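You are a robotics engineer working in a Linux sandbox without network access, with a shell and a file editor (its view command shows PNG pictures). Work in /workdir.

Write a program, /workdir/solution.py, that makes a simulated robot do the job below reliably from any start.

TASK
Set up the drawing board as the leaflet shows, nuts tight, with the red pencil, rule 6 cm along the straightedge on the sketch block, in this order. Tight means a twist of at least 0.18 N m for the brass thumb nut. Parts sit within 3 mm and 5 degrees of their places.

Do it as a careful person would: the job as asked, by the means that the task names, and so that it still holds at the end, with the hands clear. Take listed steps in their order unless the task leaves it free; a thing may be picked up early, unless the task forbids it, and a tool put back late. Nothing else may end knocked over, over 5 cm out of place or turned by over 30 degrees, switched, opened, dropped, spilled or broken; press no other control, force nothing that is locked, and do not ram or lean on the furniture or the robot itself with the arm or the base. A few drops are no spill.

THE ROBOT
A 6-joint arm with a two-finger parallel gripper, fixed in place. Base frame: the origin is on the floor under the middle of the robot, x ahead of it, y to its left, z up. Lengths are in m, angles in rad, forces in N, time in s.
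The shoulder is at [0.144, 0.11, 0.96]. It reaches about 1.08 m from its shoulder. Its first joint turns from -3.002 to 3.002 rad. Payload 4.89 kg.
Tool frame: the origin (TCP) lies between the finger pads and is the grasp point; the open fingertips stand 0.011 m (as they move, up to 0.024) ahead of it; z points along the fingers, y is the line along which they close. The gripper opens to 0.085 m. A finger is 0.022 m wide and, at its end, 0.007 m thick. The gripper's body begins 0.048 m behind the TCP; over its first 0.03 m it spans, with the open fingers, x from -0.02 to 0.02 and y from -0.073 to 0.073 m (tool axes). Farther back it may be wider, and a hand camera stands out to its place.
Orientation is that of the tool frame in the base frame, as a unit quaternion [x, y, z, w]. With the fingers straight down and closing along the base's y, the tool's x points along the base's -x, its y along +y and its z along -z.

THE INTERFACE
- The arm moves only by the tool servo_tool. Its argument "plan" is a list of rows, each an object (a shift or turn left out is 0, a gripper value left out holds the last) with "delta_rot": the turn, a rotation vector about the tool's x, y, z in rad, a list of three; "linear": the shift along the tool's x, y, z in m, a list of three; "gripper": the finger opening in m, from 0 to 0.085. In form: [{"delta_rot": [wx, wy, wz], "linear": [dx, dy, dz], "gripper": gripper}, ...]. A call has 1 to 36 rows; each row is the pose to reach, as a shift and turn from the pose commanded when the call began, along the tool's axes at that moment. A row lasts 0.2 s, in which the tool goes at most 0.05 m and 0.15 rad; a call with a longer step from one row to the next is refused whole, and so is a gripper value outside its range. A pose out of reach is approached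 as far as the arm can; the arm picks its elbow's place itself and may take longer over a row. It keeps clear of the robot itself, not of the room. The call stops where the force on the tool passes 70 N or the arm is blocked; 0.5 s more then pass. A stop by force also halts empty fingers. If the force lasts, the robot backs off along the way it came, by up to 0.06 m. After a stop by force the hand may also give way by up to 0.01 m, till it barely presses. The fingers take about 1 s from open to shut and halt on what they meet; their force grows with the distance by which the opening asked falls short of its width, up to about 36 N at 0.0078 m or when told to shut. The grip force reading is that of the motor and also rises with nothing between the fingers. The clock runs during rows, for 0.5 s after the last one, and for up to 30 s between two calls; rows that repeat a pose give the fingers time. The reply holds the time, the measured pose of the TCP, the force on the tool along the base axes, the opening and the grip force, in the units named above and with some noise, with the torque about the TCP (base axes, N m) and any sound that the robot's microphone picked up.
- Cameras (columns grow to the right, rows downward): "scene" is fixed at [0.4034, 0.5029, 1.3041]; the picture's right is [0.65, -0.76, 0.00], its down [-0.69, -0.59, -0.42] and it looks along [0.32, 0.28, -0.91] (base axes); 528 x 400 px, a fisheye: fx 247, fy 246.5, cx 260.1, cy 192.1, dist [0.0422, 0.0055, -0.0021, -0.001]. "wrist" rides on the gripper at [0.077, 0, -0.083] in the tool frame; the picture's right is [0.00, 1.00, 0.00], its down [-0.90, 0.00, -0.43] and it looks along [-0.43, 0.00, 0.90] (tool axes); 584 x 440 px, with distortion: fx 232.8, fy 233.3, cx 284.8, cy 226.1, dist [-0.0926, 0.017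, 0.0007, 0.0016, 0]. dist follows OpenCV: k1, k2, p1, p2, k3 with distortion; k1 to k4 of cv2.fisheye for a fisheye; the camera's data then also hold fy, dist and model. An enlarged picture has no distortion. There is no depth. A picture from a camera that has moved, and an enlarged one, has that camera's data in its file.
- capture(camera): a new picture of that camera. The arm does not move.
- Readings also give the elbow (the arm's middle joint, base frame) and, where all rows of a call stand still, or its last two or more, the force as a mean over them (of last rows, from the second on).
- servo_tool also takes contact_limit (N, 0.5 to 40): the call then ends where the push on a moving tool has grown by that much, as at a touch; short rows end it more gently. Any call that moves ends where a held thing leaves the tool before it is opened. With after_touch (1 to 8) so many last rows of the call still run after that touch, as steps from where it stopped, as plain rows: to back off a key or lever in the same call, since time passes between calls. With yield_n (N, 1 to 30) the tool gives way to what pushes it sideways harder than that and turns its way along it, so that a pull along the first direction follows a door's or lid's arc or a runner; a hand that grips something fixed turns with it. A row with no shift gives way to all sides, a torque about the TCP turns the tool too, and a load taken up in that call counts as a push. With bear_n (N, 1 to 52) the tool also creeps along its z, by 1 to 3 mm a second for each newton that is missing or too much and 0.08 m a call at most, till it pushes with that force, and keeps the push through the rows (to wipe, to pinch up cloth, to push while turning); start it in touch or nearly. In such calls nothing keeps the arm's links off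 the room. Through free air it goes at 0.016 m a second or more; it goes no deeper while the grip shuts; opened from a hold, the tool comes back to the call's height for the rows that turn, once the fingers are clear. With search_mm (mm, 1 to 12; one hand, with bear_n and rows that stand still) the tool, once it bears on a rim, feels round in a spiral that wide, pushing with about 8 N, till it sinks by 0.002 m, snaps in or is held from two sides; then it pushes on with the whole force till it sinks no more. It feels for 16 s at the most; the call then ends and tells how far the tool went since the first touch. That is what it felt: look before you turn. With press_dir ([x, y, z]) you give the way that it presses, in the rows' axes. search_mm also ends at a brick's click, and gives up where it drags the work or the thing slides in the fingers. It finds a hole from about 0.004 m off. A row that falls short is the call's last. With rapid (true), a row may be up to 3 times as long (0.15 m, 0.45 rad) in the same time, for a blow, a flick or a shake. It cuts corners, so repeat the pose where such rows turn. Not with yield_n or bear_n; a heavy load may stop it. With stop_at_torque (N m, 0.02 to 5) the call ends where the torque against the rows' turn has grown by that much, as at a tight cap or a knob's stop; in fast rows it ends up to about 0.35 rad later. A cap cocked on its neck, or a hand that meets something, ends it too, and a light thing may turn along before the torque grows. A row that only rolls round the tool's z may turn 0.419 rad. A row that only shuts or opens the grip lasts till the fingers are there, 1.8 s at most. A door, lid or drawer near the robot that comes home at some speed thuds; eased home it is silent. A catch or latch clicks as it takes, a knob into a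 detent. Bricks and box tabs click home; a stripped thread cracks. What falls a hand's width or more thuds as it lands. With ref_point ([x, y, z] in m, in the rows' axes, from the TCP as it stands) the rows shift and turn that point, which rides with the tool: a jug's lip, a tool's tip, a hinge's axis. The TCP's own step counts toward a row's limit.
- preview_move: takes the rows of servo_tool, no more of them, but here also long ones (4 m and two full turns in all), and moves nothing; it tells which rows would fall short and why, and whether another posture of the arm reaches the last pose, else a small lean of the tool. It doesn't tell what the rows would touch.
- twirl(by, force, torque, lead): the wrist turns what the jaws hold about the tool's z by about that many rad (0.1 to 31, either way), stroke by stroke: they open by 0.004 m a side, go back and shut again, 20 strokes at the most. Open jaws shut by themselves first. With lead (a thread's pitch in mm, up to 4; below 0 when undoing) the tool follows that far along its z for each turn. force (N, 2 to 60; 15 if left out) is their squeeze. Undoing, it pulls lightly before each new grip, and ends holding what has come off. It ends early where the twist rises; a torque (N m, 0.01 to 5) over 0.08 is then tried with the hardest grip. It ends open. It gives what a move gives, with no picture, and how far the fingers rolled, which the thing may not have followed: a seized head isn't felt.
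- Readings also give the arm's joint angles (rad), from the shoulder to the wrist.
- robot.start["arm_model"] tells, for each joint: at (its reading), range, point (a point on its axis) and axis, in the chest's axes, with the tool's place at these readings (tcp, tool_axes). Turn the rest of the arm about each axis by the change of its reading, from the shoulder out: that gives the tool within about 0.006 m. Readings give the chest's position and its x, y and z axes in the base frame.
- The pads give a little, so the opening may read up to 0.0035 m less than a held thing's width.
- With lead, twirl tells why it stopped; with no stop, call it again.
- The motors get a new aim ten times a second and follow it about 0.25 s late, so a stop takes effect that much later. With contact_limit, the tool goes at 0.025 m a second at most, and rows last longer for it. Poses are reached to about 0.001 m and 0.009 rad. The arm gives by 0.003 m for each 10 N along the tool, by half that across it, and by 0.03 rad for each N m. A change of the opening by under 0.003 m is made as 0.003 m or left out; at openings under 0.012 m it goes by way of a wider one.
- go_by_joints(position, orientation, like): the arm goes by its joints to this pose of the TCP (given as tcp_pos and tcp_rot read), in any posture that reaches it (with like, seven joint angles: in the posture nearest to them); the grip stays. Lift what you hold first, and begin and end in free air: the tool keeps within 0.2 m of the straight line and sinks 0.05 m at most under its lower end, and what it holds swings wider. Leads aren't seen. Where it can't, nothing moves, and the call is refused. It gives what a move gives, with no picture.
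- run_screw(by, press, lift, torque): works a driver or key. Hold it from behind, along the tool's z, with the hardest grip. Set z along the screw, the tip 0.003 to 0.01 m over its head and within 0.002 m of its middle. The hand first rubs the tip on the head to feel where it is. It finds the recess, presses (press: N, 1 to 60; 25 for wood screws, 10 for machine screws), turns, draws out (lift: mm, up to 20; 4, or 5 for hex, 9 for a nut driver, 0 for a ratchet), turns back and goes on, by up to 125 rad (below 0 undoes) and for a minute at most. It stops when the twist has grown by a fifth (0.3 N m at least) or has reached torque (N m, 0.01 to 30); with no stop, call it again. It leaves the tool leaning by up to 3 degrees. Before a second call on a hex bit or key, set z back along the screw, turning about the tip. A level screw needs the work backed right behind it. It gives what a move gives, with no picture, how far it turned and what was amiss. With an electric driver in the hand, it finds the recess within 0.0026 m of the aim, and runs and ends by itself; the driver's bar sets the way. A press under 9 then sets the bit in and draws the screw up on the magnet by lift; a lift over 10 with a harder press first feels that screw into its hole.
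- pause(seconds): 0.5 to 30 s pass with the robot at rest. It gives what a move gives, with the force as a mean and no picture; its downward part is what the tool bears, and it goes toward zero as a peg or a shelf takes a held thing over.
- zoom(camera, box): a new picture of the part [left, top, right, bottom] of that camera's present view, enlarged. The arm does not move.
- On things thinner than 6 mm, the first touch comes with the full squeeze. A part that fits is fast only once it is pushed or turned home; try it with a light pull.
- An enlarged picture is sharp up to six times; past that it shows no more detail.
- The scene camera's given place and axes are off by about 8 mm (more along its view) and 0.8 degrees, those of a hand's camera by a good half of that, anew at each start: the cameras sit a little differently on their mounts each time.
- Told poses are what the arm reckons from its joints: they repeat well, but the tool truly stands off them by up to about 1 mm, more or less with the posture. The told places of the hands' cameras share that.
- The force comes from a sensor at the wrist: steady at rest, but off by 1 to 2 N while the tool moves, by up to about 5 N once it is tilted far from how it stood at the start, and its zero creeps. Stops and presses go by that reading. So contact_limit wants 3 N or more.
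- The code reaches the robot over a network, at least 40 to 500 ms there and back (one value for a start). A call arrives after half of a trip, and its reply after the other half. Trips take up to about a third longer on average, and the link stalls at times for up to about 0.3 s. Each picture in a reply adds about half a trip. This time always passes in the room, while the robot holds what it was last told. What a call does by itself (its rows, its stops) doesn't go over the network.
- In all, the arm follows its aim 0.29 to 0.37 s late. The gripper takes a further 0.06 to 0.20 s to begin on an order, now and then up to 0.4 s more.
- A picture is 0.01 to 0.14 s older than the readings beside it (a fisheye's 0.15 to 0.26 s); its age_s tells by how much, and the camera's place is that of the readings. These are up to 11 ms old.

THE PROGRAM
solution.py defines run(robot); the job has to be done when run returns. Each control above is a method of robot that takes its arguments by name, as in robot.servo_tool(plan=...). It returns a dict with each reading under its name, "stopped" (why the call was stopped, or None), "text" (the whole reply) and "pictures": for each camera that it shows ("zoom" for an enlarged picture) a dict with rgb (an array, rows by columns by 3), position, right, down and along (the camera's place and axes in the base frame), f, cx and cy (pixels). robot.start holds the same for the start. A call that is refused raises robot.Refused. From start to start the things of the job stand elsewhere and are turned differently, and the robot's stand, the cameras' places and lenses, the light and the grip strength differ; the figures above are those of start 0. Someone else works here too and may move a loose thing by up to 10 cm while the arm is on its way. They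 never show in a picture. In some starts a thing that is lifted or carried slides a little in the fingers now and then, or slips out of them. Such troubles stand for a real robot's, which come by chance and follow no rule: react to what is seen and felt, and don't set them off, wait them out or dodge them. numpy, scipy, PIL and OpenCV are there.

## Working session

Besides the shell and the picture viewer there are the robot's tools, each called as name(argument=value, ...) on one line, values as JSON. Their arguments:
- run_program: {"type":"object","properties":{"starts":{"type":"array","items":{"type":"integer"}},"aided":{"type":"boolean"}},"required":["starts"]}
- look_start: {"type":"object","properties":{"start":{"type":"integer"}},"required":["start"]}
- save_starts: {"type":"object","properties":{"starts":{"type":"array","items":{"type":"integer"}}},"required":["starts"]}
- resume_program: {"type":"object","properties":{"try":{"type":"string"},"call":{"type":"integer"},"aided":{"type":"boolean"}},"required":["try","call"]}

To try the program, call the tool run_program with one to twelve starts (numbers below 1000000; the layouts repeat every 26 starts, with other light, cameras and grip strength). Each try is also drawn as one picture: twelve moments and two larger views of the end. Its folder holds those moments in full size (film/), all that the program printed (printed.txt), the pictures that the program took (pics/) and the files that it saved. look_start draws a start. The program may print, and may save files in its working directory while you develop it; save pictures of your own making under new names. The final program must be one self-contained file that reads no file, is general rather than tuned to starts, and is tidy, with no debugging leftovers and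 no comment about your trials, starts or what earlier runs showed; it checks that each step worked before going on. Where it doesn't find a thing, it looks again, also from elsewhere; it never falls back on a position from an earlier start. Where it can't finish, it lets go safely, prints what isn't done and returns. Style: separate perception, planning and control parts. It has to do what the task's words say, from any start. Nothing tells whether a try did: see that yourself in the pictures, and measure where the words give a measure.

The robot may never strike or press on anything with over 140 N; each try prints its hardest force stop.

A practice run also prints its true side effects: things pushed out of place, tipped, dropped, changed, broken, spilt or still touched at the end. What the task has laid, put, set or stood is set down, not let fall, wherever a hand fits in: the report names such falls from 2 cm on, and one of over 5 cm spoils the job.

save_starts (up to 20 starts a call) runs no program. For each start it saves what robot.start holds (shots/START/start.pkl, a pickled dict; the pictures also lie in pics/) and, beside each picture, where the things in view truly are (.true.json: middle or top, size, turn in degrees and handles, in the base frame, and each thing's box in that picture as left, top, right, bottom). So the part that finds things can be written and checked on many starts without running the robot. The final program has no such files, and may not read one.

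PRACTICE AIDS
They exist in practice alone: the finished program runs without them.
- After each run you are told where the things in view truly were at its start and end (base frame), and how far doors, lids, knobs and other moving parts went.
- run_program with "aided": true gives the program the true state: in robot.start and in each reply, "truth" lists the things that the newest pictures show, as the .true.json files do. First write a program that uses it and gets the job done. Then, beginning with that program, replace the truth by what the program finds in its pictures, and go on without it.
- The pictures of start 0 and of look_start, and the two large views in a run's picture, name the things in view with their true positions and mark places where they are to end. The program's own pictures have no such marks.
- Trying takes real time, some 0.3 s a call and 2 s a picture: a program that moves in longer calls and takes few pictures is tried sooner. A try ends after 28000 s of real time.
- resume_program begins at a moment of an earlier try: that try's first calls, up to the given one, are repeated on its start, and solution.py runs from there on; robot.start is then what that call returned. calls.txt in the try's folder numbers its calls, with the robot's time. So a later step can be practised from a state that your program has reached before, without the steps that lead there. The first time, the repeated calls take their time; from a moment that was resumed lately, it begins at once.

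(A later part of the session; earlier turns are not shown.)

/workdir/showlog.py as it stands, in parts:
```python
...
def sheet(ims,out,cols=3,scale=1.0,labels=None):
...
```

run_program(starts=[1,2,3,4,5,6,7,8,9,10,11,12], aided=true)

```text
start 1: the program ran to its end; ended at 49 s after 39 calls; force stops 0; side effects: none; picture: runs/011_start1/film.png
truly, at the start (base frame, m): sketch block middle [0.686, 0.519, 0.747], turned -171.0 degrees; steel straightedge middle [0.872, 0.24, 0.757], turned -90.0 degrees; brass peg middle [0.706, -0.068, 0.752], turned 179.0 degrees; brass peg middle [0.895, -0.037, 0.761], turned 73.0 degrees; brass thumb nut middle [0.797, -0.035, 0.746], turned 30.0 degrees; brass thumb nut middle [0.767, 0.08, 0.746], turned 111.0 degrees; red pencil middle [0.828, 0.02, 0.815], turned -90.0 degrees
truly, at the end (base frame, m): sketch block middle [0.686, 0.519, 0.747], turned -171.0 degrees; steel straightedge middle [0.872, 0.24, 0.757], turned -90.0 degrees; brass peg middle [0.706, -0.068, 0.752], turned 179.0 degrees; brass peg middle [0.895, -0.037, 0.761], turned 73.0 degrees; brass thumb nut middle [0.797, -0.035, 0.746], turned 30.0 degrees; brass thumb nut middle [0.767, 0.08, 0.746], turned 111.0 degrees; red pencil middle [0.828, 0.02, 0.815], turned -90.0 degrees; beech drawing board middle [0.715, 0.24, 0.762], turned -90.0 degrees; ruling kit board middle [0.75, 0.27, 0.762], turned -90.0 degrees; drawing board leaflet middle [1.033, 0.282, 0.863], turned -89.0 degrees

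start 2: the program ran to its end; ended at 31 s after 39 calls; force stops 0; side effects: none; picture: runs/011_start2/film.png
truly, at the start (base frame, m): sketch block middle [0.585, 0.623, 0.747], turned 12.0 degrees; steel straightedge middle [0.722, 0.34, 0.757], turned -90.0 degrees; brass peg middle [0.626, 0.146, 0.761], turned 66.0 degrees; brass peg middle [0.464, 0.127, 0.761], turned 39.0 degrees; brass thumb nut middle [0.725, 0.088, 0.746], turned 68.0 degrees; brass thumb nut middle [0.539, 0.172, 0.746], turned 119.0 degrees; red pencil middle [0.678, 0.12, 0.815], turned -90.0 degrees; beech drawing board middle [0.565, 0.34, 0.762], turned -90.0 degrees
truly, at the end (base frame, m): sketch block middle [0.585, 0.623, 0.747], turned 12.0 degrees; steel straightedge middle [0.722, 0.34, 0.757], turned -90.0 degrees; brass peg middle [0.626, 0.146, 0.761], turned 66.0 degrees; brass peg middle [0.464, 0.127, 0.761], turned 39.0 degrees; brass thumb nut middle [0.725, 0.088, 0.746], turned 68.0 degrees; brass thumb nut middle [0.539, 0.172, 0.746], turned 119.0 degrees; red pencil middle [0.678, 0.12, 0.815], turned -90.0 degrees; beech drawing board middle [0.565, 0.34, 0.762], turned -90.0 degrees; ruling kit board middle [0.6, 0.37, 0.762], turned -90.0 degrees; drawing board leaflet middle [0.878, 0.355, 0.863], turned -91.0 degrees

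start 3: the program ran to its end; ended at 49 s after 39 calls; force stops 0; side effects: none; picture: runs/011_start3/film.png
truly, at the start (base frame, m): sketch block middle [0.668, 0.62, 0.747], turned -59.0 degrees; steel straightedge middle [0.872, 0.34, 0.757], turned -90.0 degrees; red pencil middle [0.828, 0.12, 0.815], turned -90.0 degrees
truly, at the end (base frame, m): sketch block middle [0.668, 0.62, 0.747], turned -59.0 degrees; steel straightedge middle [0.872, 0.34, 0.757], turned -90.0 degrees; brass peg middle [0.758, 0.169, 0.761], turned 47.0 degrees; brass peg middle [0.655, 0.156, 0.761], turned -121.0 degrees; brass thumb nut middle [0.761, 0.032, 0.742], turned 177.0 degrees; brass thumb nut middle [0.824, 0.03, 0.739], turned 86.0 degrees; red pencil middle [0.828, 0.12, 0.815], turned -90.0 degrees; beech drawing board middle [0.715, 0.34, 0.762], turned -90.0 degrees; ruling kit board middle [0.75, 0.37, 0.762], turned -90.0 degrees; drawing board leaflet middle [1.032, 0.352, 0.863], turned -90.0 degrees

start 4: the program ran to its end; ended at 47 s after 39 calls; force stops 0; side effects: none; picture: runs/011_start4/film.png
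truly, at the start (base frame, m): sketch block middle [0.705, 0.594, 0.747], turned -99.0 degrees; steel straightedge middle [0.872, 0.29, 0.757], turned -90.0 degrees; brass peg middle [0.871, 0.105, 0.761], turned 21.0 degrees; brass peg middle [0.788, 0.015, 0.761], turned -147.0 degrees; brass thumb nut middle [0.621, -0.005, 0.746], turned -164.0 degrees; brass thumb nut middle [0.885, 0.019, 0.746], turned 179.0 degrees; red pencil middle [0.828, 0.07, 0.815], turned -90.0 degrees; beech drawing board middle [0.715, 0.29, 0.762], turned -90.0 degrees; ruling kit board middle [0.75, 0.32, 0.762], turned -90.0 degrees
truly, at the end (base frame, m): sketch block middle [0.705, 0.594, 0.747], turned -99.0 degrees; steel straightedge middle [0.872, 0.29, 0.757], turned -90.0 degrees; brass peg middle [0.871, 0.105, 0.761], turned 21.0 degrees; brass peg middle [0.788, 0.015, 0.761], turned -147.0 degrees; brass thumb nut middle [0.621, -0.005, 0.746], turned -164.0 degrees; brass thumb nut middle [0.885, 0.019, 0.746], turned 179.0 degrees; red pencil middle [0.828, 0.07, 0.815], turned -90.0 degrees; beech drawing board middle [0.715, 0.29, 0.762], turned -90.0 degrees; ruling kit board middle [0.75, 0.32, 0.762], turned -90.0 degrees; drawing board leaflet middle [1.027, 0.313, 0.863], turned -90.0 degrees

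start 5: the program ran to its end; ended at 33 s after 39 calls; force stops 0; side effects: none; picture: runs/011_start5/film.png
truly, at the start (base frame, m): sketch block middle [0.704, 0.471, 0.747], turned 87.0 degrees; steel straightedge middle [0.872, 0.24, 0.757], turned -90.0 degrees; brass peg middle [0.876, 0.073, 0.761], turned 41.0 degrees; brass peg middle [0.711, 0.087, 0.761], turned 95.0 degrees; brass thumb nut middle [0.666, -0.032, 0.746], turned 97.0 degrees; brass thumb nut middle [0.825, -0.038, 0.746], turned -139.0 degrees; red pencil middle [0.828, 0.02, 0.815], turned -90.0 degrees; beech drawing board middle [0.715, 0.24, 0.762], turned -90.0 degrees; ruling kit board middle [0.75, 0.27, 0.762], turned -90.0 degrees
truly, at the end (base frame, m): sketch block middle [0.704, 0.471, 0.747], turned 87.0 degrees; steel straightedge middle [0.872, 0.24, 0.757], turned -90.0 degrees; brass peg middle [0.876, 0.073, 0.761], turned 41.0 degrees; brass peg middle [0.711, 0.087, 0.761], turned 95.0 degrees; brass thumb nut middle [0.666, -0.032, 0.746], turned 97.0 degrees; brass thumb nut middle [0.825, -0.038, 0.746], turned -139.0 degrees; red pencil middle [0.828, 0.02, 0.815], turned -90.0 degrees; beech drawing board middle [0.715, 0.24, 0.762], turned -90.0 degrees; ruling kit board middle [0.75, 0.27, 0.762], turned -90.0 degrees; drawing board leaflet middle [1.028, 0.27, 0.863], turned -90.0 degrees

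start 6: the program ran to its end; ended at 42 s after 39 calls; force stops 0; side effects: none; picture: runs/011_start6/film.png
truly, at the start (base frame, m): sketch block middle [0.809, 0.461, 0.747], turned -101.0 degrees; steel straightedge middle [0.872, 0.19, 0.757], turned -90.0 degrees; brass peg middle [0.63, -0.001, 0.761], turned -142.0 degrees; brass peg middle [0.638, -0.108, 0.761], turned 36.0 degrees; brass thumb nut middle [0.786, -0.071, 0.746], turned -23.0 degrees; brass thumb nut middle [0.847, 0.038, 0.746], turned -100.0 degrees; red pencil middle [0.828, -0.03, 0.815], turned -90.0 degrees; beech drawing board middle [0.715, 0.19, 0.762], turned -90.0 degrees
truly, at the end (base frame, m): sketch block middle [0.809, 0.461, 0.747], turned -101.0 degrees; steel straightedge middle [0.872, 0.19, 0.757], turned -90.0 degrees; brass peg middle [0.63, -0.001, 0.761], turned -142.0 degrees; brass peg middle [0.638, -0.108, 0.761], turned 36.0 degrees; brass thumb nut middle [0.786, -0.071, 0.746], turned -23.0 degrees; brass thumb nut middle [0.847, 0.038, 0.746], turned -100.0 degrees; red pencil middle [0.828, -0.03, 0.815], turned -90.0 degrees; beech drawing board middle [0.715, 0.19, 0.762], turned -90.0 degrees; ruling kit board middle [0.75, 0.22, 0.762], turned -90.0 degrees; drawing board leaflet middle [1.033, 0.195, 0.863], turned -90.0 degrees

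start 7: the program ran to its end; ended at 35 s after 39 calls; force stops 0; side effects: none; picture: runs/011_start7/film.png
truly, at the start (base frame, m): sketch block middle [0.639, 0.593, 0.747], turned -101.0 degrees; steel straightedge middle [0.772, 0.29, 0.757], turned -90.0 degrees; brass peg middle [0.492, 0.05, 0.761], turned 5.0 degrees; brass peg middle [0.741, 0.036, 0.761], turned 72.0 degrees; brass thumb nut middle [0.742, -0.021, 0.739], turned 142.0 degrees; brass thumb nut middle [0.65, -0.019, 0.741], turned -106.0 degrees; red pencil middle [0.728, 0.07, 0.815], turned -90.0 degrees; beech drawing board middle [0.615, 0.29, 0.762], turned -90.0 degrees; ruling kit board middle [0.65, 0.32, 0.762], turned -90.0 degrees
truly, at the end (base frame, m): sketch block middle [0.639, 0.593, 0.747], turned -101.0 degrees; steel straightedge middle [0.772, 0.29, 0.757], turned -90.0 degrees; brass peg middle [0.492, 0.05, 0.761], turned 5.0 degrees; brass peg middle [0.741, 0.036, 0.761], turned 72.0 degrees; brass thumb nut middle [0.742, -0.021, 0.739], turned 142.0 degrees; brass thumb nut middle [0.65, -0.019, 0.741], turned -106.0 degrees; red pencil middle [0.728, 0.07, 0.815], turned -90.0 degrees; beech drawing board middle [0.615, 0.29, 0.762], turned -90.0 degrees; ruling kit board middle [0.65, 0.32, 0.762], turned -90.0 degrees; drawing board leaflet middle [0.923, 0.327, 0.863], turned -90.0 degrees

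start 8: the program ran to its end; ended at 35 s after 39 calls; force stops 0; side effects: none; picture: runs/011_start8/film.png
truly, at the start (base frame, m): sketch block middle [0.61, 0.487, 0.747], turned -109.0 degrees; steel straightedge middle [0.722, 0.24, 0.757], turned -90.0 degrees; brass peg middle [0.553, 0.07, 0.761], turned -38.0 degrees; brass peg middle [0.646, 0.04, 0.761], turned -82.0 degrees; brass thumb nut middle [0.49, 0.073, 0.746], turned -112.0 degrees; brass thumb nut middle [0.6, -0.057, 0.746], turned 85.0 degrees; red pencil middle [0.678, 0.02, 0.815], turned -90.0 degrees; beech drawing board middle [0.565, 0.24, 0.762], turned -90.0 degrees; ruling kit board middle [0.6, 0.27, 0.762], turned -90.0 degrees
truly, at the end (base frame, m): sketch block middle [0.61, 0.487, 0.747], turned -109.0 degrees; steel straightedge middle [0.722, 0.24, 0.757], turned -90.0 degrees; brass peg middle [0.553, 0.07, 0.761], turned -38.0 degrees; brass peg middle [0.646, 0.04, 0.761], turned -82.0 degrees; brass thumb nut middle [0.49, 0.073, 0.746], turned -112.0 degrees; brass thumb nut middle [0.6, -0.057, 0.746], turned 85.0 degrees; red pencil middle [0.678, 0.02, 0.815], turned -90.0 degrees; beech drawing board middle [0.565, 0.24, 0.762], turned -90.0 degrees; ruling kit board middle [0.6, 0.27, 0.762], turned -90.0 degrees; drawing board leaflet middle [0.882, 0.283, 0.863], turned -90.0 degrees

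start 9: the program ran to its end; ended at 40 s after 38 calls; force stops 0; side effects: none; picture: runs/011_start9/film.png
truly, at the start (base frame, m): sketch block middle [0.809, 0.619, 0.747], turned -90.0 degrees; steel straightedge middle [0.872, 0.34, 0.757], turned -90.0 degrees; brass peg middle [0.892, 0.05, 0.761], turned -93.0 degrees; brass peg middle [0.605, 0.124, 0.761], turned -33.0 degrees; brass thumb nut middle [0.687, 0.044, 0.746], turned 170.0 degrees; brass thumb nut middle [0.795, 0.058, 0.746], turned 113.0 degrees; red pencil middle [0.828, 0.12, 0.815], turned -90.0 degrees
truly, at the end (base frame, m): sketch block middle [0.809, 0.619, 0.747], turned -90.0 degrees; steel straightedge middle [0.872, 0.34, 0.757], turned -90.0 degrees; brass peg middle [0.892, 0.05, 0.761], turned -93.0 degrees; brass peg middle [0.605, 0.124, 0.761], turned -33.0 degrees; brass thumb nut middle [0.687, 0.044, 0.746], turned 170.0 degrees; brass thumb nut middle [0.795, 0.058, 0.746], turned 113.0 degrees; red pencil middle [0.828, 0.12, 0.815], turned -90.0 degrees; beech drawing board middle [0.715, 0.34, 0.762], turned -90.0 degrees; ruling kit board middle [0.75, 0.37, 0.762], turned -90.0 degrees; drawing board leaflet middle [1.028, 0.37, 0.863], turned -90.0 degrees

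start 10: the program ran to its end; ended at 35 s after 39 calls; force stops 0; side effects: none; picture: runs/011_start10/film.png
truly, at the start (base frame, m): sketch block middle [0.715, 0.531, 0.747], turned 178.0 degrees; steel straightedge middle [0.872, 0.24, 0.757], turned -90.0 degrees; brass peg middle [0.778, -0.012, 0.761], turned -72.0 degrees; brass peg middle [0.619, -0.071, 0.752], turned 34.0 degrees; brass thumb nut middle [0.816, -0.074, 0.737], turned -74.0 degrees; brass thumb nut middle [0.887, 0.089, 0.746], turned -85.0 degrees; red pencil middle [0.828, 0.02, 0.815], turned -90.0 degrees
truly, at the end (base frame, m): sketch block middle [0.715, 0.531, 0.747], turned 178.0 degrees; steel straightedge middle [0.872, 0.24, 0.757], turned -90.0 degrees; brass peg middle [0.778, -0.012, 0.761], turned -72.0 degrees; brass peg middle [0.619, -0.071, 0.752], turned 34.0 degrees; brass thumb nut middle [0.816, -0.074, 0.737], turned -74.0 degrees; brass thumb nut middle [0.887, 0.089, 0.746], turned -85.0 degrees; red pencil middle [0.828, 0.02, 0.815], turned -90.0 degrees; beech drawing board middle [0.715, 0.24, 0.762], turned -90.0 degrees; ruling kit board middle [0.75, 0.27, 0.762], turned -90.0 degrees; drawing board leaflet middle [1.028, 0.27, 0.863], turned -90.0 degrees

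start 11: the program ran to its end; ended at 33 s after 39 calls; force stops 0; side effects: none; picture: runs/011_start11/film.png
truly, at the start (base frame, m): sketch block middle [0.63, 0.495, 0.747], turned -90.0 degrees; steel straightedge middle [0.772, 0.24, 0.757], turned -90.0 degrees; brass peg middle [0.8, -0.044, 0.761], turned -61.0 degrees; brass peg middle [0.79, -0.004, 0.761], turned -69.0 degrees; brass thumb nut middle [0.583, -0.009, 0.746], turned 13.0 degrees; brass thumb nut middle [0.496, 0.025, 0.746], turned 171.0 degrees; red pencil middle [0.728, 0.02, 0.815], turned -90.0 degrees; beech drawing board middle [0.615, 0.24, 0.762], turned -90.0 degrees
truly, at the end (base frame, m): sketch block middle [0.63, 0.495, 0.747], turned -90.0 degrees; steel straightedge middle [0.772, 0.24, 0.757], turned -90.0 degrees; brass peg middle [0.8, -0.044, 0.761], turned -61.0 degrees; brass peg middle [0.79, -0.004, 0.761], turned -69.0 degrees; brass thumb nut middle [0.583, -0.009, 0.746], turned 13.0 degrees; brass thumb nut middle [0.496, 0.025, 0.746], turned 171.0 degrees; red pencil middle [0.728, 0.02, 0.815], turned -90.0 degrees; beech drawing board middle [0.615, 0.24, 0.762], turned -90.0 degrees; ruling kit board middle [0.65, 0.27, 0.762], turned -90.0 degrees; drawing board leaflet middle [0.928, 0.27, 0.863], turned -90.0 degrees

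start 12: the program ran to its end; ended at 47 s after 39 calls; force stops 0; side effects: none; picture: runs/011_start12/film.png
truly, at the start (base frame, m): sketch block middle [0.568, 0.681, 0.747], turned -177.0 degrees; steel straightedge middle [0.772, 0.39, 0.757], turned -90.0 degrees; brass peg middle [0.599, 0.203, 0.761], turned 138.0 degrees; brass thumb nut middle [0.481, 0.188, 0.741], turned 112.0 degrees; brass thumb nut middle [0.69, 0.206, 0.746], turned 119.0 degrees; red pencil middle [0.728, 0.17, 0.815], turned -90.0 degrees
truly, at the end (base frame, m): sketch block middle [0.568, 0.681, 0.747], turned -177.0 degrees; steel straightedge middle [0.772, 0.39, 0.757], turned -90.0 degrees; brass peg middle [0.541, 0.091, 0.761], turned -3.0 degrees; brass peg middle [0.599, 0.203, 0.761], turned 138.0 degrees; brass thumb nut middle [0.481, 0.188, 0.741], turned 112.0 degrees; brass thumb nut middle [0.69, 0.206, 0.746], turned 119.0 degrees; red pencil middle [0.728, 0.17, 0.815], turned -90.0 degrees; beech drawing board middle [0.615, 0.39, 0.762], turned -90.0 degrees; ruling kit board middle [0.65, 0.42, 0.762], turned -90.0 degrees; drawing board leaflet middle [0.93, 0.486, 0.863], turned -90.0 degrees
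```

```bash
cd /workdir && ls && cat src/a_head.py && cat src/survey_arm.py && cat ana.py && cat showlog.py
```

```text
ana.py
ana1.py
ana2.py
ana3.py
devlib.py
exp.py
mont.py
pics
runs
shots
showlog.py
solution.py
src
start0
tmp
"""Sets up the drawing board as its leaflet shows and rules a line on the sketch block.

The parts of this file: geometry, perception (pictures to poses), planning (poses to
grasps and paths), control (moves and touches) and the job itself.
Lengths are in m, angles in rad, forces in N. A pose is a 4 x 4 matrix in the base frame.
"""
import itertools

import cv2
import numpy as np
from scipy import ndimage
from scipy.optimize import least_squares, minimize
from scipy.spatial.transform import Rotation

# ======================================================================================
# Geometry
# ======================================================================================

EX, EY, UP = np.eye(3)
FINGERS_DOWN = np.diag([-1.0, 1.0, -1.0])


class Trouble(Exception):
    """A step did not go as planned."""


def unit(v):
    v = np.asarray(v, float)
    return v / np.maximum(np.linalg.norm(v, axis=-1, keepdims=True), 1e-12)


def rot(vector):
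    return Rotation.from_rotvec(np.array(vector, float)).as_matrix()


def rotvec(matrix):
    return Rotation.from_matrix(np.array(matrix)).as_rotvec()


def wrap(angle):
    return (angle + np.pi) % (2 * np.pi) - np.pi


def angle_between(a, b):
    return float(np.arccos(np.clip(unit(a) @ unit(b), -1, 1)))


def swing(a, b):
    """The smallest turn that takes direction a to direction b."""
    axis = np.cross(a, b)
    if np.linalg.norm(axis) < 1e-9:
        axis = np.cross(a, EX if abs(unit(a)[0]) < 0.9 else EY)
    return rot(unit(axis) * angle_between(a, b))


def pose(position=(0, 0, 0), turn=None):
    T = np.eye(4)
    T[:3, 3] = position
    if turn is not None:
        T[:3, :3] = turn
    return T


def level_pose(position, yaw):
    return pose(position, rot(UP * yaw))


def inverse(T):
    return pose(-T[:3, :3].T @ T[:3, 3], T[:3, :3].T)


def apply(T, points):
    return np.asarray(points, float) @ T[:3, :3].T + T[:3, 3]


def shifted(T, by):
    return pose(T[:3, 3] + by, T[:3, :3])


def heading(T):
    return float(np.arctan2(T[1, 0], T[0, 0]))


def lean(T):
    """The angle between a thing's own z and the vertical."""
    return angle_between(T[:3, 2], UP)


def tool_turn(yaw, tilt=(0, 0, 0)):
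    """Fingers down, turned by yaw about the vertical, then tilted by a level rotation vector."""
    return rot(tilt) @ rot(UP * yaw) @ FINGERS_DOWN


def yaw_and_tilt(turn):
    tilt = swing(-UP, turn[:, 2])
    return heading(tilt.T @ turn @ FINGERS_DOWN), rotvec(tilt)
class Arm:
    def __init__(s, robot):
        s.robot=robot; s.read(robot.start); s.aim=s.pose.copy(); s.log=[]
    def read(s,o):
        s.o=o; s.pose=pose(o['tcp_pos'],Rotation.from_quat(o['tcp_rot']).as_matrix()); s.q=o['joint angles']; return o
    def go(s,T,step=0.045):
        y0,t0=yaw_and_tilt(s.aim[:3,:3]); y1,t1=yaw_and_tilt(T[:3,:3]); p0=s.aim[:3,3].copy()
        n=max(1,int(np.ceil(max(np.linalg.norm(T[:3,3]-p0)/step,(abs(y1-y0)+np.linalg.norm(t1-t0))/0.14))))
        P=[pose(p0+(T[:3,3]-p0)*t,tool_turn(y0+(y1-y0)*t,t0+(t1-t0)*t)) for t in np.arange(1,n+1)/n]
        for j in range(0,n,20):
            D=[inverse(s.aim)@Q for Q in P[j:j+20]]
            o=s.read(s.robot.servo_tool(plan=[dict(linear=list(d[:3,3]),delta_rot=list(rotvec(d[:3,:3]))) for d in D]))
            s.aim=P[j:j+20][-1]
            if o['stopped'] or np.linalg.norm(s.aim[:3,3]-s.pose[:3,3])>0.002: s.aim=s.pose.copy()
    def shot(s,box=None,tag=''):
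        o=s.robot.capture(camera='wrist') if box is None else s.robot.zoom(camera='wrist',box=[int(b) for b in box])
        pic=o['pictures']['wrist' if box is None else 'zoom']
        s.log.append(dict(pic=pic,T=s.pose,tag=tag,truth=o.get('truth'),box=box,w=s.o['grip_width']))
        return pic
from devlib import *
from showlog import sheet
def axes(pic):
    R=np.array([pic['right'],pic['down'],pic['along']]).T
    u,s,vt=np.linalg.svd(R); return u@vt
def pose(pic,x):
    R=axes(pic); return np.array(pic['position'])+R@x[:3], R@Rot.from_rotvec(x[3:6]).as_matrix()
def rays(pic,x,uv):
    C,R=pose(pic,x); uv=np.atleast_2d(np.array(uv,float))
    if 'dist' in pic:
        K=np.array([[pic['f'],0,pic['cx']],[0,pic['fy'],pic['cy']],[0,0,1]])
        n=cv2.undistortPointsIter(uv[:,None],K,np.array(pic['dist']),None,None,(3,50,1e-9))[:,0]
    else: n=np.c_[(uv[:,0]-pic['cx'])/pic['f'],(uv[:,1]-pic['cy'])/pic['f']]
    d=np.c_[n,np.ones(len(uv))]@R.T
    return C,d/np.linalg.norm(d,axis=1)[:,None]
def onplane(pic,x,uv,z):
    C,d=rays(pic,x,uv); return C+d*((z-C[2])/d[:,2])[:,None]
def tri(L,x,*obs):
    A=np.zeros((3,3));b=np.zeros(3);rs=[]
    for i,u,v in obs:
        C,d=rays(L[i]['pic'],x,[u,v]); P=np.eye(3)-np.outer(d,d); A+=P;b+=P@C; rs.append((P,C))
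    X=np.linalg.solve(A,b); return X,max(np.linalg.norm(P@(X-C)) for P,C in rs).round(5)
def proj(pic,x,X):
    C,R=pose(pic,x); q=(X-C)@R; a,b=q[...,0]/q[...,2],q[...,1]/q[...,2]
    if 'dist' in pic:
        k1,k2,p1,p2,k3=pic['dist']; r2=a*a+b*b; s=1+k1*r2+k2*r2*r2+k3*r2**3
        a,b=a*s+2*p1*a*b+p2*(r2+2*a*a),b*s+p1*(r2+2*b*b)+2*p2*a*b
    return np.stack([pic['f']*a+pic['cx'],pic.get('fy',pic['f'])*b+pic['cy']],-1)
def ortho(pic,x,c,z,half,res):
    g=np.arange(-half,half,res); X=np.stack(np.broadcast_arrays(c[0]+g[:,None],c[1]+g[None,:],z),-1)
    uv=proj(pic,x,X).astype(np.float32); return cv2.remap(pic['rgb'],uv[...,0],uv[...,1],cv2.INTER_CUBIC)
import pickle,sys,numpy as np,cv2
def sheet(ims,out,cols=3,scale=1.0,labels=None):
    ims=[cv2.resize(i,None,fx=scale,fy=scale,interpolation=cv2.INTER_AREA if scale<1 else cv2.INTER_CUBIC) if scale!=1 else i.copy() for i in ims]
    w=max(i.shape[1] for i in ims);h=max(i.shape[0] for i in ims)
    rows=(len(ims)+cols-1)//cols
    M=np.zeros((h*rows,w*cols,3),np.uint8)
    for k,i in enumerate(ims):
        if i.ndim==2: i=np.dstack([i]*3)
        i=np.ascontiguousarray(i)
        if labels is not None: cv2.putText(i,str(labels[k]),(3,15),0,0.5,(0,255,255),1)
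        M[(k//cols)*h:(k//cols)*h+i.shape[0],(k%cols)*w:(k%cols)*w+i.shape[1]]=i
    cv2.imwrite(out,M[:,:,::-1])
if __name__=='__main__':
    L=pickle.load(open(sys.argv[1],'rb')); tags=sys.argv[5:]
    idx=[i for i,l in enumerate(L) if l['tag'] in tags or str(i) in tags]
    sheet([L[i]['pic']['rgb'] for i in idx],sys.argv[2],int(sys.argv[3]),float(sys.argv[4]),idx)
```

```bash
cd /workdir && cat solution.py | tail -150 && cat ana1.py && ls runs
```

```text
"""Sets up the drawing board as its leaflet shows and rules a line on the sketch block.

The parts of this file: geometry, perception (pictures to poses), planning (poses to
grasps and paths), control (moves and touches) and the job itself.
Lengths are in m, angles in rad, forces in N. A pose is a 4 x 4 matrix in the base frame.
"""
import itertools

import cv2
import numpy as np
from scipy import ndimage
from scipy.optimize import least_squares, minimize
from scipy.spatial.transform import Rotation

# ======================================================================================
# Geometry
# ======================================================================================

EX, EY, UP = np.eye(3)
FINGERS_DOWN = np.diag([-1.0, 1.0, -1.0])


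class Trouble(Exception):
    """A step did not go as planned."""


def unit(v):
    v = np.asarray(v, float)
    return v / np.maximum(np.linalg.norm(v, axis=-1, keepdims=True), 1e-12)


def rot(vector):
    return Rotation.from_rotvec(np.array(vector, float)).as_matrix()


def rotvec(matrix):
    return Rotation.from_matrix(np.array(matrix)).as_rotvec()


def wrap(angle):
    return (angle + np.pi) % (2 * np.pi) - np.pi


def angle_between(a, b):
    return float(np.arccos(np.clip(unit(a) @ unit(b), -1, 1)))


def swing(a, b):
    """The smallest turn that takes direction a to direction b."""
    axis = np.cross(a, b)
    if np.linalg.norm(axis) < 1e-9:
        axis = np.cross(a, EX if abs(unit(a)[0]) < 0.9 else EY)
    return rot(unit(axis) * angle_between(a, b))


def pose(position=(0, 0, 0), turn=None):
    T = np.eye(4)
    T[:3, 3] = position
    if turn is not None:
        T[:3, :3] = turn
    return T


def level_pose(position, yaw):
    return pose(position, rot(UP * yaw))


def inverse(T):
    return pose(-T[:3, :3].T @ T[:3, 3], T[:3, :3].T)


def apply(T, points):
    return np.asarray(points, float) @ T[:3, :3].T + T[:3, 3]


def shifted(T, by):
    return pose(T[:3, 3] + by, T[:3, :3])


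def heading(T):
    return float(np.arctan2(T[1, 0], T[0, 0]))


def lean(T):
    """The angle between a thing's own z and the vertical."""
    return angle_between(T[:3, 2], UP)


def tool_turn(yaw, tilt=(0, 0, 0)):
    """Fingers down, turned by yaw about the vertical, then tilted by a level rotation vector."""
    return rot(tilt) @ rot(UP * yaw) @ FINGERS_DOWN


def yaw_and_tilt(turn):
    tilt = swing(-UP, turn[:, 2])
    return heading(tilt.T @ turn @ FINGERS_DOWN), rotvec(tilt)
def truth(o,name): return [t for t in o['truth'] if t['name']==name]
CAMP=np.array([0.077,0,-0.083])
def proj_full(pic,X):
    Rc=np.array([pic['right'],pic['down'],pic['along']]); q=(np.atleast_2d(X)-pic['position'])@Rc.T
    x,y=q[:,0]/q[:,2],q[:,1]/q[:,2]; k1,k2,p1,p2,k3=pic['dist']; r2=x*x+y*y
    s=1+k1*r2+k2*r2*r2+k3*r2**3
    return np.c_[pic['f']*(x*s+2*p1*x*y+p2*(r2+2*x*x))+pic['cx'],pic['fy']*(y*s+p1*(r2+2*y*y)+2*p2*x*y)+pic['cy']]
def zoom_at(a,pic,X,half,tag=''):
    u,v=proj_full(pic,X)[0]
    h=half*0.753
    l=min(max(u-half,0),584-2*half); t=min(max(v-h,0),440-2*h)
    return a.shot([l,t,l+2*half,t+2*h],tag)
class Arm:
    def __init__(s, robot):
        s.robot=robot; s.read(robot.start); s.aim=s.pose.copy(); s.log=[]
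    def read(s,o):
        s.o=o; s.pose=pose(o['tcp_pos'],Rotation.from_quat(o['tcp_rot']).as_matrix()); s.q=o['joint angles']; return o
    def go(s,T,step=0.045):
        y0,t0=yaw_and_tilt(s.aim[:3,:3]); y1,t1=yaw_and_tilt(T[:3,:3]); p0=s.aim[:3,3].copy()
        n=max(1,int(np.ceil(max(np.linalg.norm(T[:3,3]-p0)/step,(abs(y1-y0)+np.linalg.norm(t1-t0))/0.14))))
        P=[pose(p0+(T[:3,3]-p0)*t,tool_turn(y0+(y1-y0)*t,t0+(t1-t0)*t)) for t in np.arange(1,n+1)/n]
        for j in range(0,n,20):
            D=[inverse(s.aim)@Q for Q in P[j:j+20]]
            o=s.read(s.robot.servo_tool(plan=[dict(linear=list(d[:3,3]),delta_rot=list(rotvec(d[:3,:3]))) for d in D]))
            s.aim=P[j:j+20][-1]
            if o['stopped'] or np.linalg.norm(s.aim[:3,3]-s.pose[:3,3])>0.002: s.aim=s.pose.copy()
    def shot(s,box=None,tag=''):
        o=s.robot.capture(camera='wrist') if box is None else s.robot.zoom(camera='wrist',box=[int(b) for b in box])
        pic=o['pictures']['wrist' if box is None else 'zoom']
        s.log.append(dict(pic=pic,T=s.pose,tag=tag,truth=o.get('truth'),box=box,w=s.o['grip_width']))
        return pic
import pickle
def run(robot):
    a=Arm(robot)
    a.go(pose([0.55,0.25,1.08],tool_turn(0))); a.shot(tag='over')
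    se=np.array(truth(a.log[-1],'steel straightedge')[0]['centre'])
    B=se-[0.157,0,0]; B[2]=0.759
    def stand(cam,yaw,pitch=0):
        R=tool_turn(yaw,[0,pitch,0]); a.go(pose(np.array(cam)-R@CAMP,R))
        return a.shot(tag='full')
    C=B+[-0.02,0,0]
    for yaw,pitch,d in [(0,0,[-0.05,0,0.30]),(0,-0.4,[-0.12,0,0.25]),(0,0.3,[0.0,0,0.25]),(1.5,0,[0,-0.03,0.27]),(-1.5,0,[0,0.03,0.27])]:
        pic=stand(C+d,yaw,pitch); a.log[-1]['tag']='cal'
        zoom_at(a,pic,C,140,'calz')
    pic=stand(B+[-0.06,0.22,0.27],0,-0.15); a.log[-1]['tag']='blk'
    blk=truth(a.log[-1],'sketch block')[0]; zoom_at(a,pic,blk['centre'],120,'blkz')
    for yaw,d in [(0,[-0.07,-0.22,0.26]),(-1.2,[0.02,-0.12,0.26]),(1.2,[0.02,-0.32,0.26])]:
        pic=stand(B+d,yaw); a.log[-1]['tag']='parts'; T=a.log[-1]
        for t in truth(T,'brass peg')+truth(T,'brass thumb nut'):
            zoom_at(a,pic,t['centre'],49,'partz')
    pickle.dump(a.log,open('log.pkl','wb'))
from devlib import *
from scipy.optimize import least_squares
L=pickle.load(open('runs/004_start0/log.pkl','rb'))
def axes(pic):
    R=np.array([pic['right'],pic['down'],pic['along']]).T
    u,s,vt=np.linalg.svd(R); return u@vt
for l in L[::4]:
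    pic=l['pic']; print(l['R'].T@(pic['position']-l['p']), Rot.from_matrix(l['R'].T@axes(pic)).as_rotvec())
def ring(pic):
    im=pic['rgb'].astype(np.float32)
    red=(im[...,0]-1.0*im[...,1]*1.5)/(im.sum(2)+20)
    g=im[...,1]/(im[...,0]+1)
    m=((g<0.42)&(im[...,0]>70)).astype(np.uint8)
    cs,_=cv2.findContours(m,cv2.RETR_EXTERNAL,cv2.CHAIN_APPROX_NONE)
    c=max(cs,key=cv2.contourArea)[:,0].astype(float)
    return c
obs=[]
for i,l in enumerate(L):
    if l['tag']=='ring':
        c=ring(l['pic']); obs.append((i,(i%4==2)*1,c[::4]))
def pose(pic,x):
    R=axes(pic); return np.array(pic['position'])+R@x[:3], R@Rot.from_rotvec(x[3:6]).as_matrix()
def onplane(pic,x,uv,z):
    C,R=pose(pic,x); uv=np.atleast_2d(uv)
    d=np.c_[(uv[:,0]-pic['cx'])/pic['f'],(uv[:,1]-pic['cy'])/pic['f'],np.ones(len(uv))]@R.T
    return C+d*((z-C[2])/d[:,2])[:,None]
def circ(P):
    A=np.c_[2*P[:,:2],np.ones(len(P))]; s=np.linalg.lstsq(A,(P[:,:2]**2).sum(1),rcond=None)[0]
    return s[:2],np.sqrt(s[2]+s[:2]@s[:2])
def res(x):
    r=[]
    for i,k,c in obs:
        cc,rad=circ(onplane(L[i]['pic'],x,c,x[10]))
        r+=list(cc-x[6+2*k:8+2*k])
    return np.array(r)*1000
x0=np.r_[np.zeros(6),0.6,0.29,0.6,0.49,0.76]
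print(res(x0).reshape(-1,4))
s=least_squares(res,x0,x_scale=0.001); x=s.x
print(x.round(5)); print(res(x).reshape(-1,4))
print([round(circ(onplane(L[i]['pic'],x,c,x[10]))[1],5) for i,k,c in obs])
print(np.sqrt(np.diag(np.linalg.inv(s.jac.T@s.jac)))*0.2*1000)
np.save('tmp/cal4.npy',x)
001_start0
003_start0
004_start0
005_start6
006_start8
007_start11
007_start34
007_start7
007_start8
008_start8
009_start8
011_start1
011_start10
011_start11
011_start12
011_start2
011_start3
011_start4
011_start5
011_start6
011_start7
011_start8
011_start9
```

```bash
cd /workdir && python3 - <<'E'
import pickle
from showlog import sheet
ims=[];lab=[]
for s in range(1,13):
    L=pickle.load(open(f'runs/011_start{s}/log.pkl','rb'))
    ims.append(L[0]['pic']['rgb']); lab.append(s)
sheet(ims,'tmp/a.png',3,0.9,lab)
L=pickle.load(open(f'runs/011_start1/log.pkl','rb'))
print([(i,l['tag']) for i,l in enumerate(L)])
for t in L[0]['truth']: print(t)
E
```

```text
[(0, 'over'), (1, 'cal'), (2, 'calz'), (3, 'cal'), (4, 'calz'), (5, 'cal'), (6, 'calz'), (7, 'cal'), (8, 'calz'), (9, 'cal'), (10, 'calz'), (11, 'blk'), (12, 'blkz'), (13, 'parts'), (14, 'partz'), (15, 'partz'), (16, 'partz'), (17, 'partz'), (18, 'parts'), (19, 'partz'), (20, 'partz'), (21, 'partz'), (22, 'partz'), (23, 'parts'), (24, 'partz'), (25, 'partz'), (26, 'partz'), (27, 'partz')]
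{'name': 'sketch block', 'centre': [0.686, 0.519, 0.747], 'size': [0.16, 0.17, 0.016], 'yaw': -171.0, 'tilt': 0, 'foot_top_z': [0.739, 0.755]}
{'name': 'steel straightedge', 'centre': [0.872, 0.24, 0.757], 'size': [0.232, 0.044, 0.02], 'yaw': -90.0, 'tilt': 0, 'foot_top_z': [0.747, 0.767]}
{'name': 'brass peg', 'centre': [0.706, -0.068, 0.752], 'size': [0.015, 0.015, 0.045], 'yaw': 179.0, 'tilt': 0, 'foot_top_z': [0.73, 0.775]}
{'name': 'brass thumb nut', 'centre': [0.797, -0.035, 0.746], 'size': [0.026, 0.026, 0.015], 'yaw': 30.0, 'tilt': 0, 'foot_top_z': [0.739, 0.754]}
{'name': 'brass thumb nut', 'centre': [0.767, 0.08, 0.746], 'size': [0.026, 0.026, 0.015], 'yaw': 111.0, 'tilt': 0, 'foot_top_z': [0.739, 0.754]}
{'name': 'red pencil', 'centre': [0.828, 0.02, 0.815], 'size': [0.011, 0.011, 0.145], 'yaw': -90.0, 'tilt': 2, 'foot_top_z': [0.743, 0.888]}
{'name': 'beech drawing board', 'centre': [0.715, 0.24, 0.762], 'size': [0.25, 0.22, 0.047], 'yaw': -90.0, 'tilt': 0, 'foot_top_z': [0.739, 0.786]}
{'name': 'ruling kit board', 'centre': [0.75, 0.27, 0.762], 'size': [0.66, 0.32, 0.064], 'yaw': -90.0, 'tilt': 0, 'foot_top_z': [0.73, 0.794]}
```

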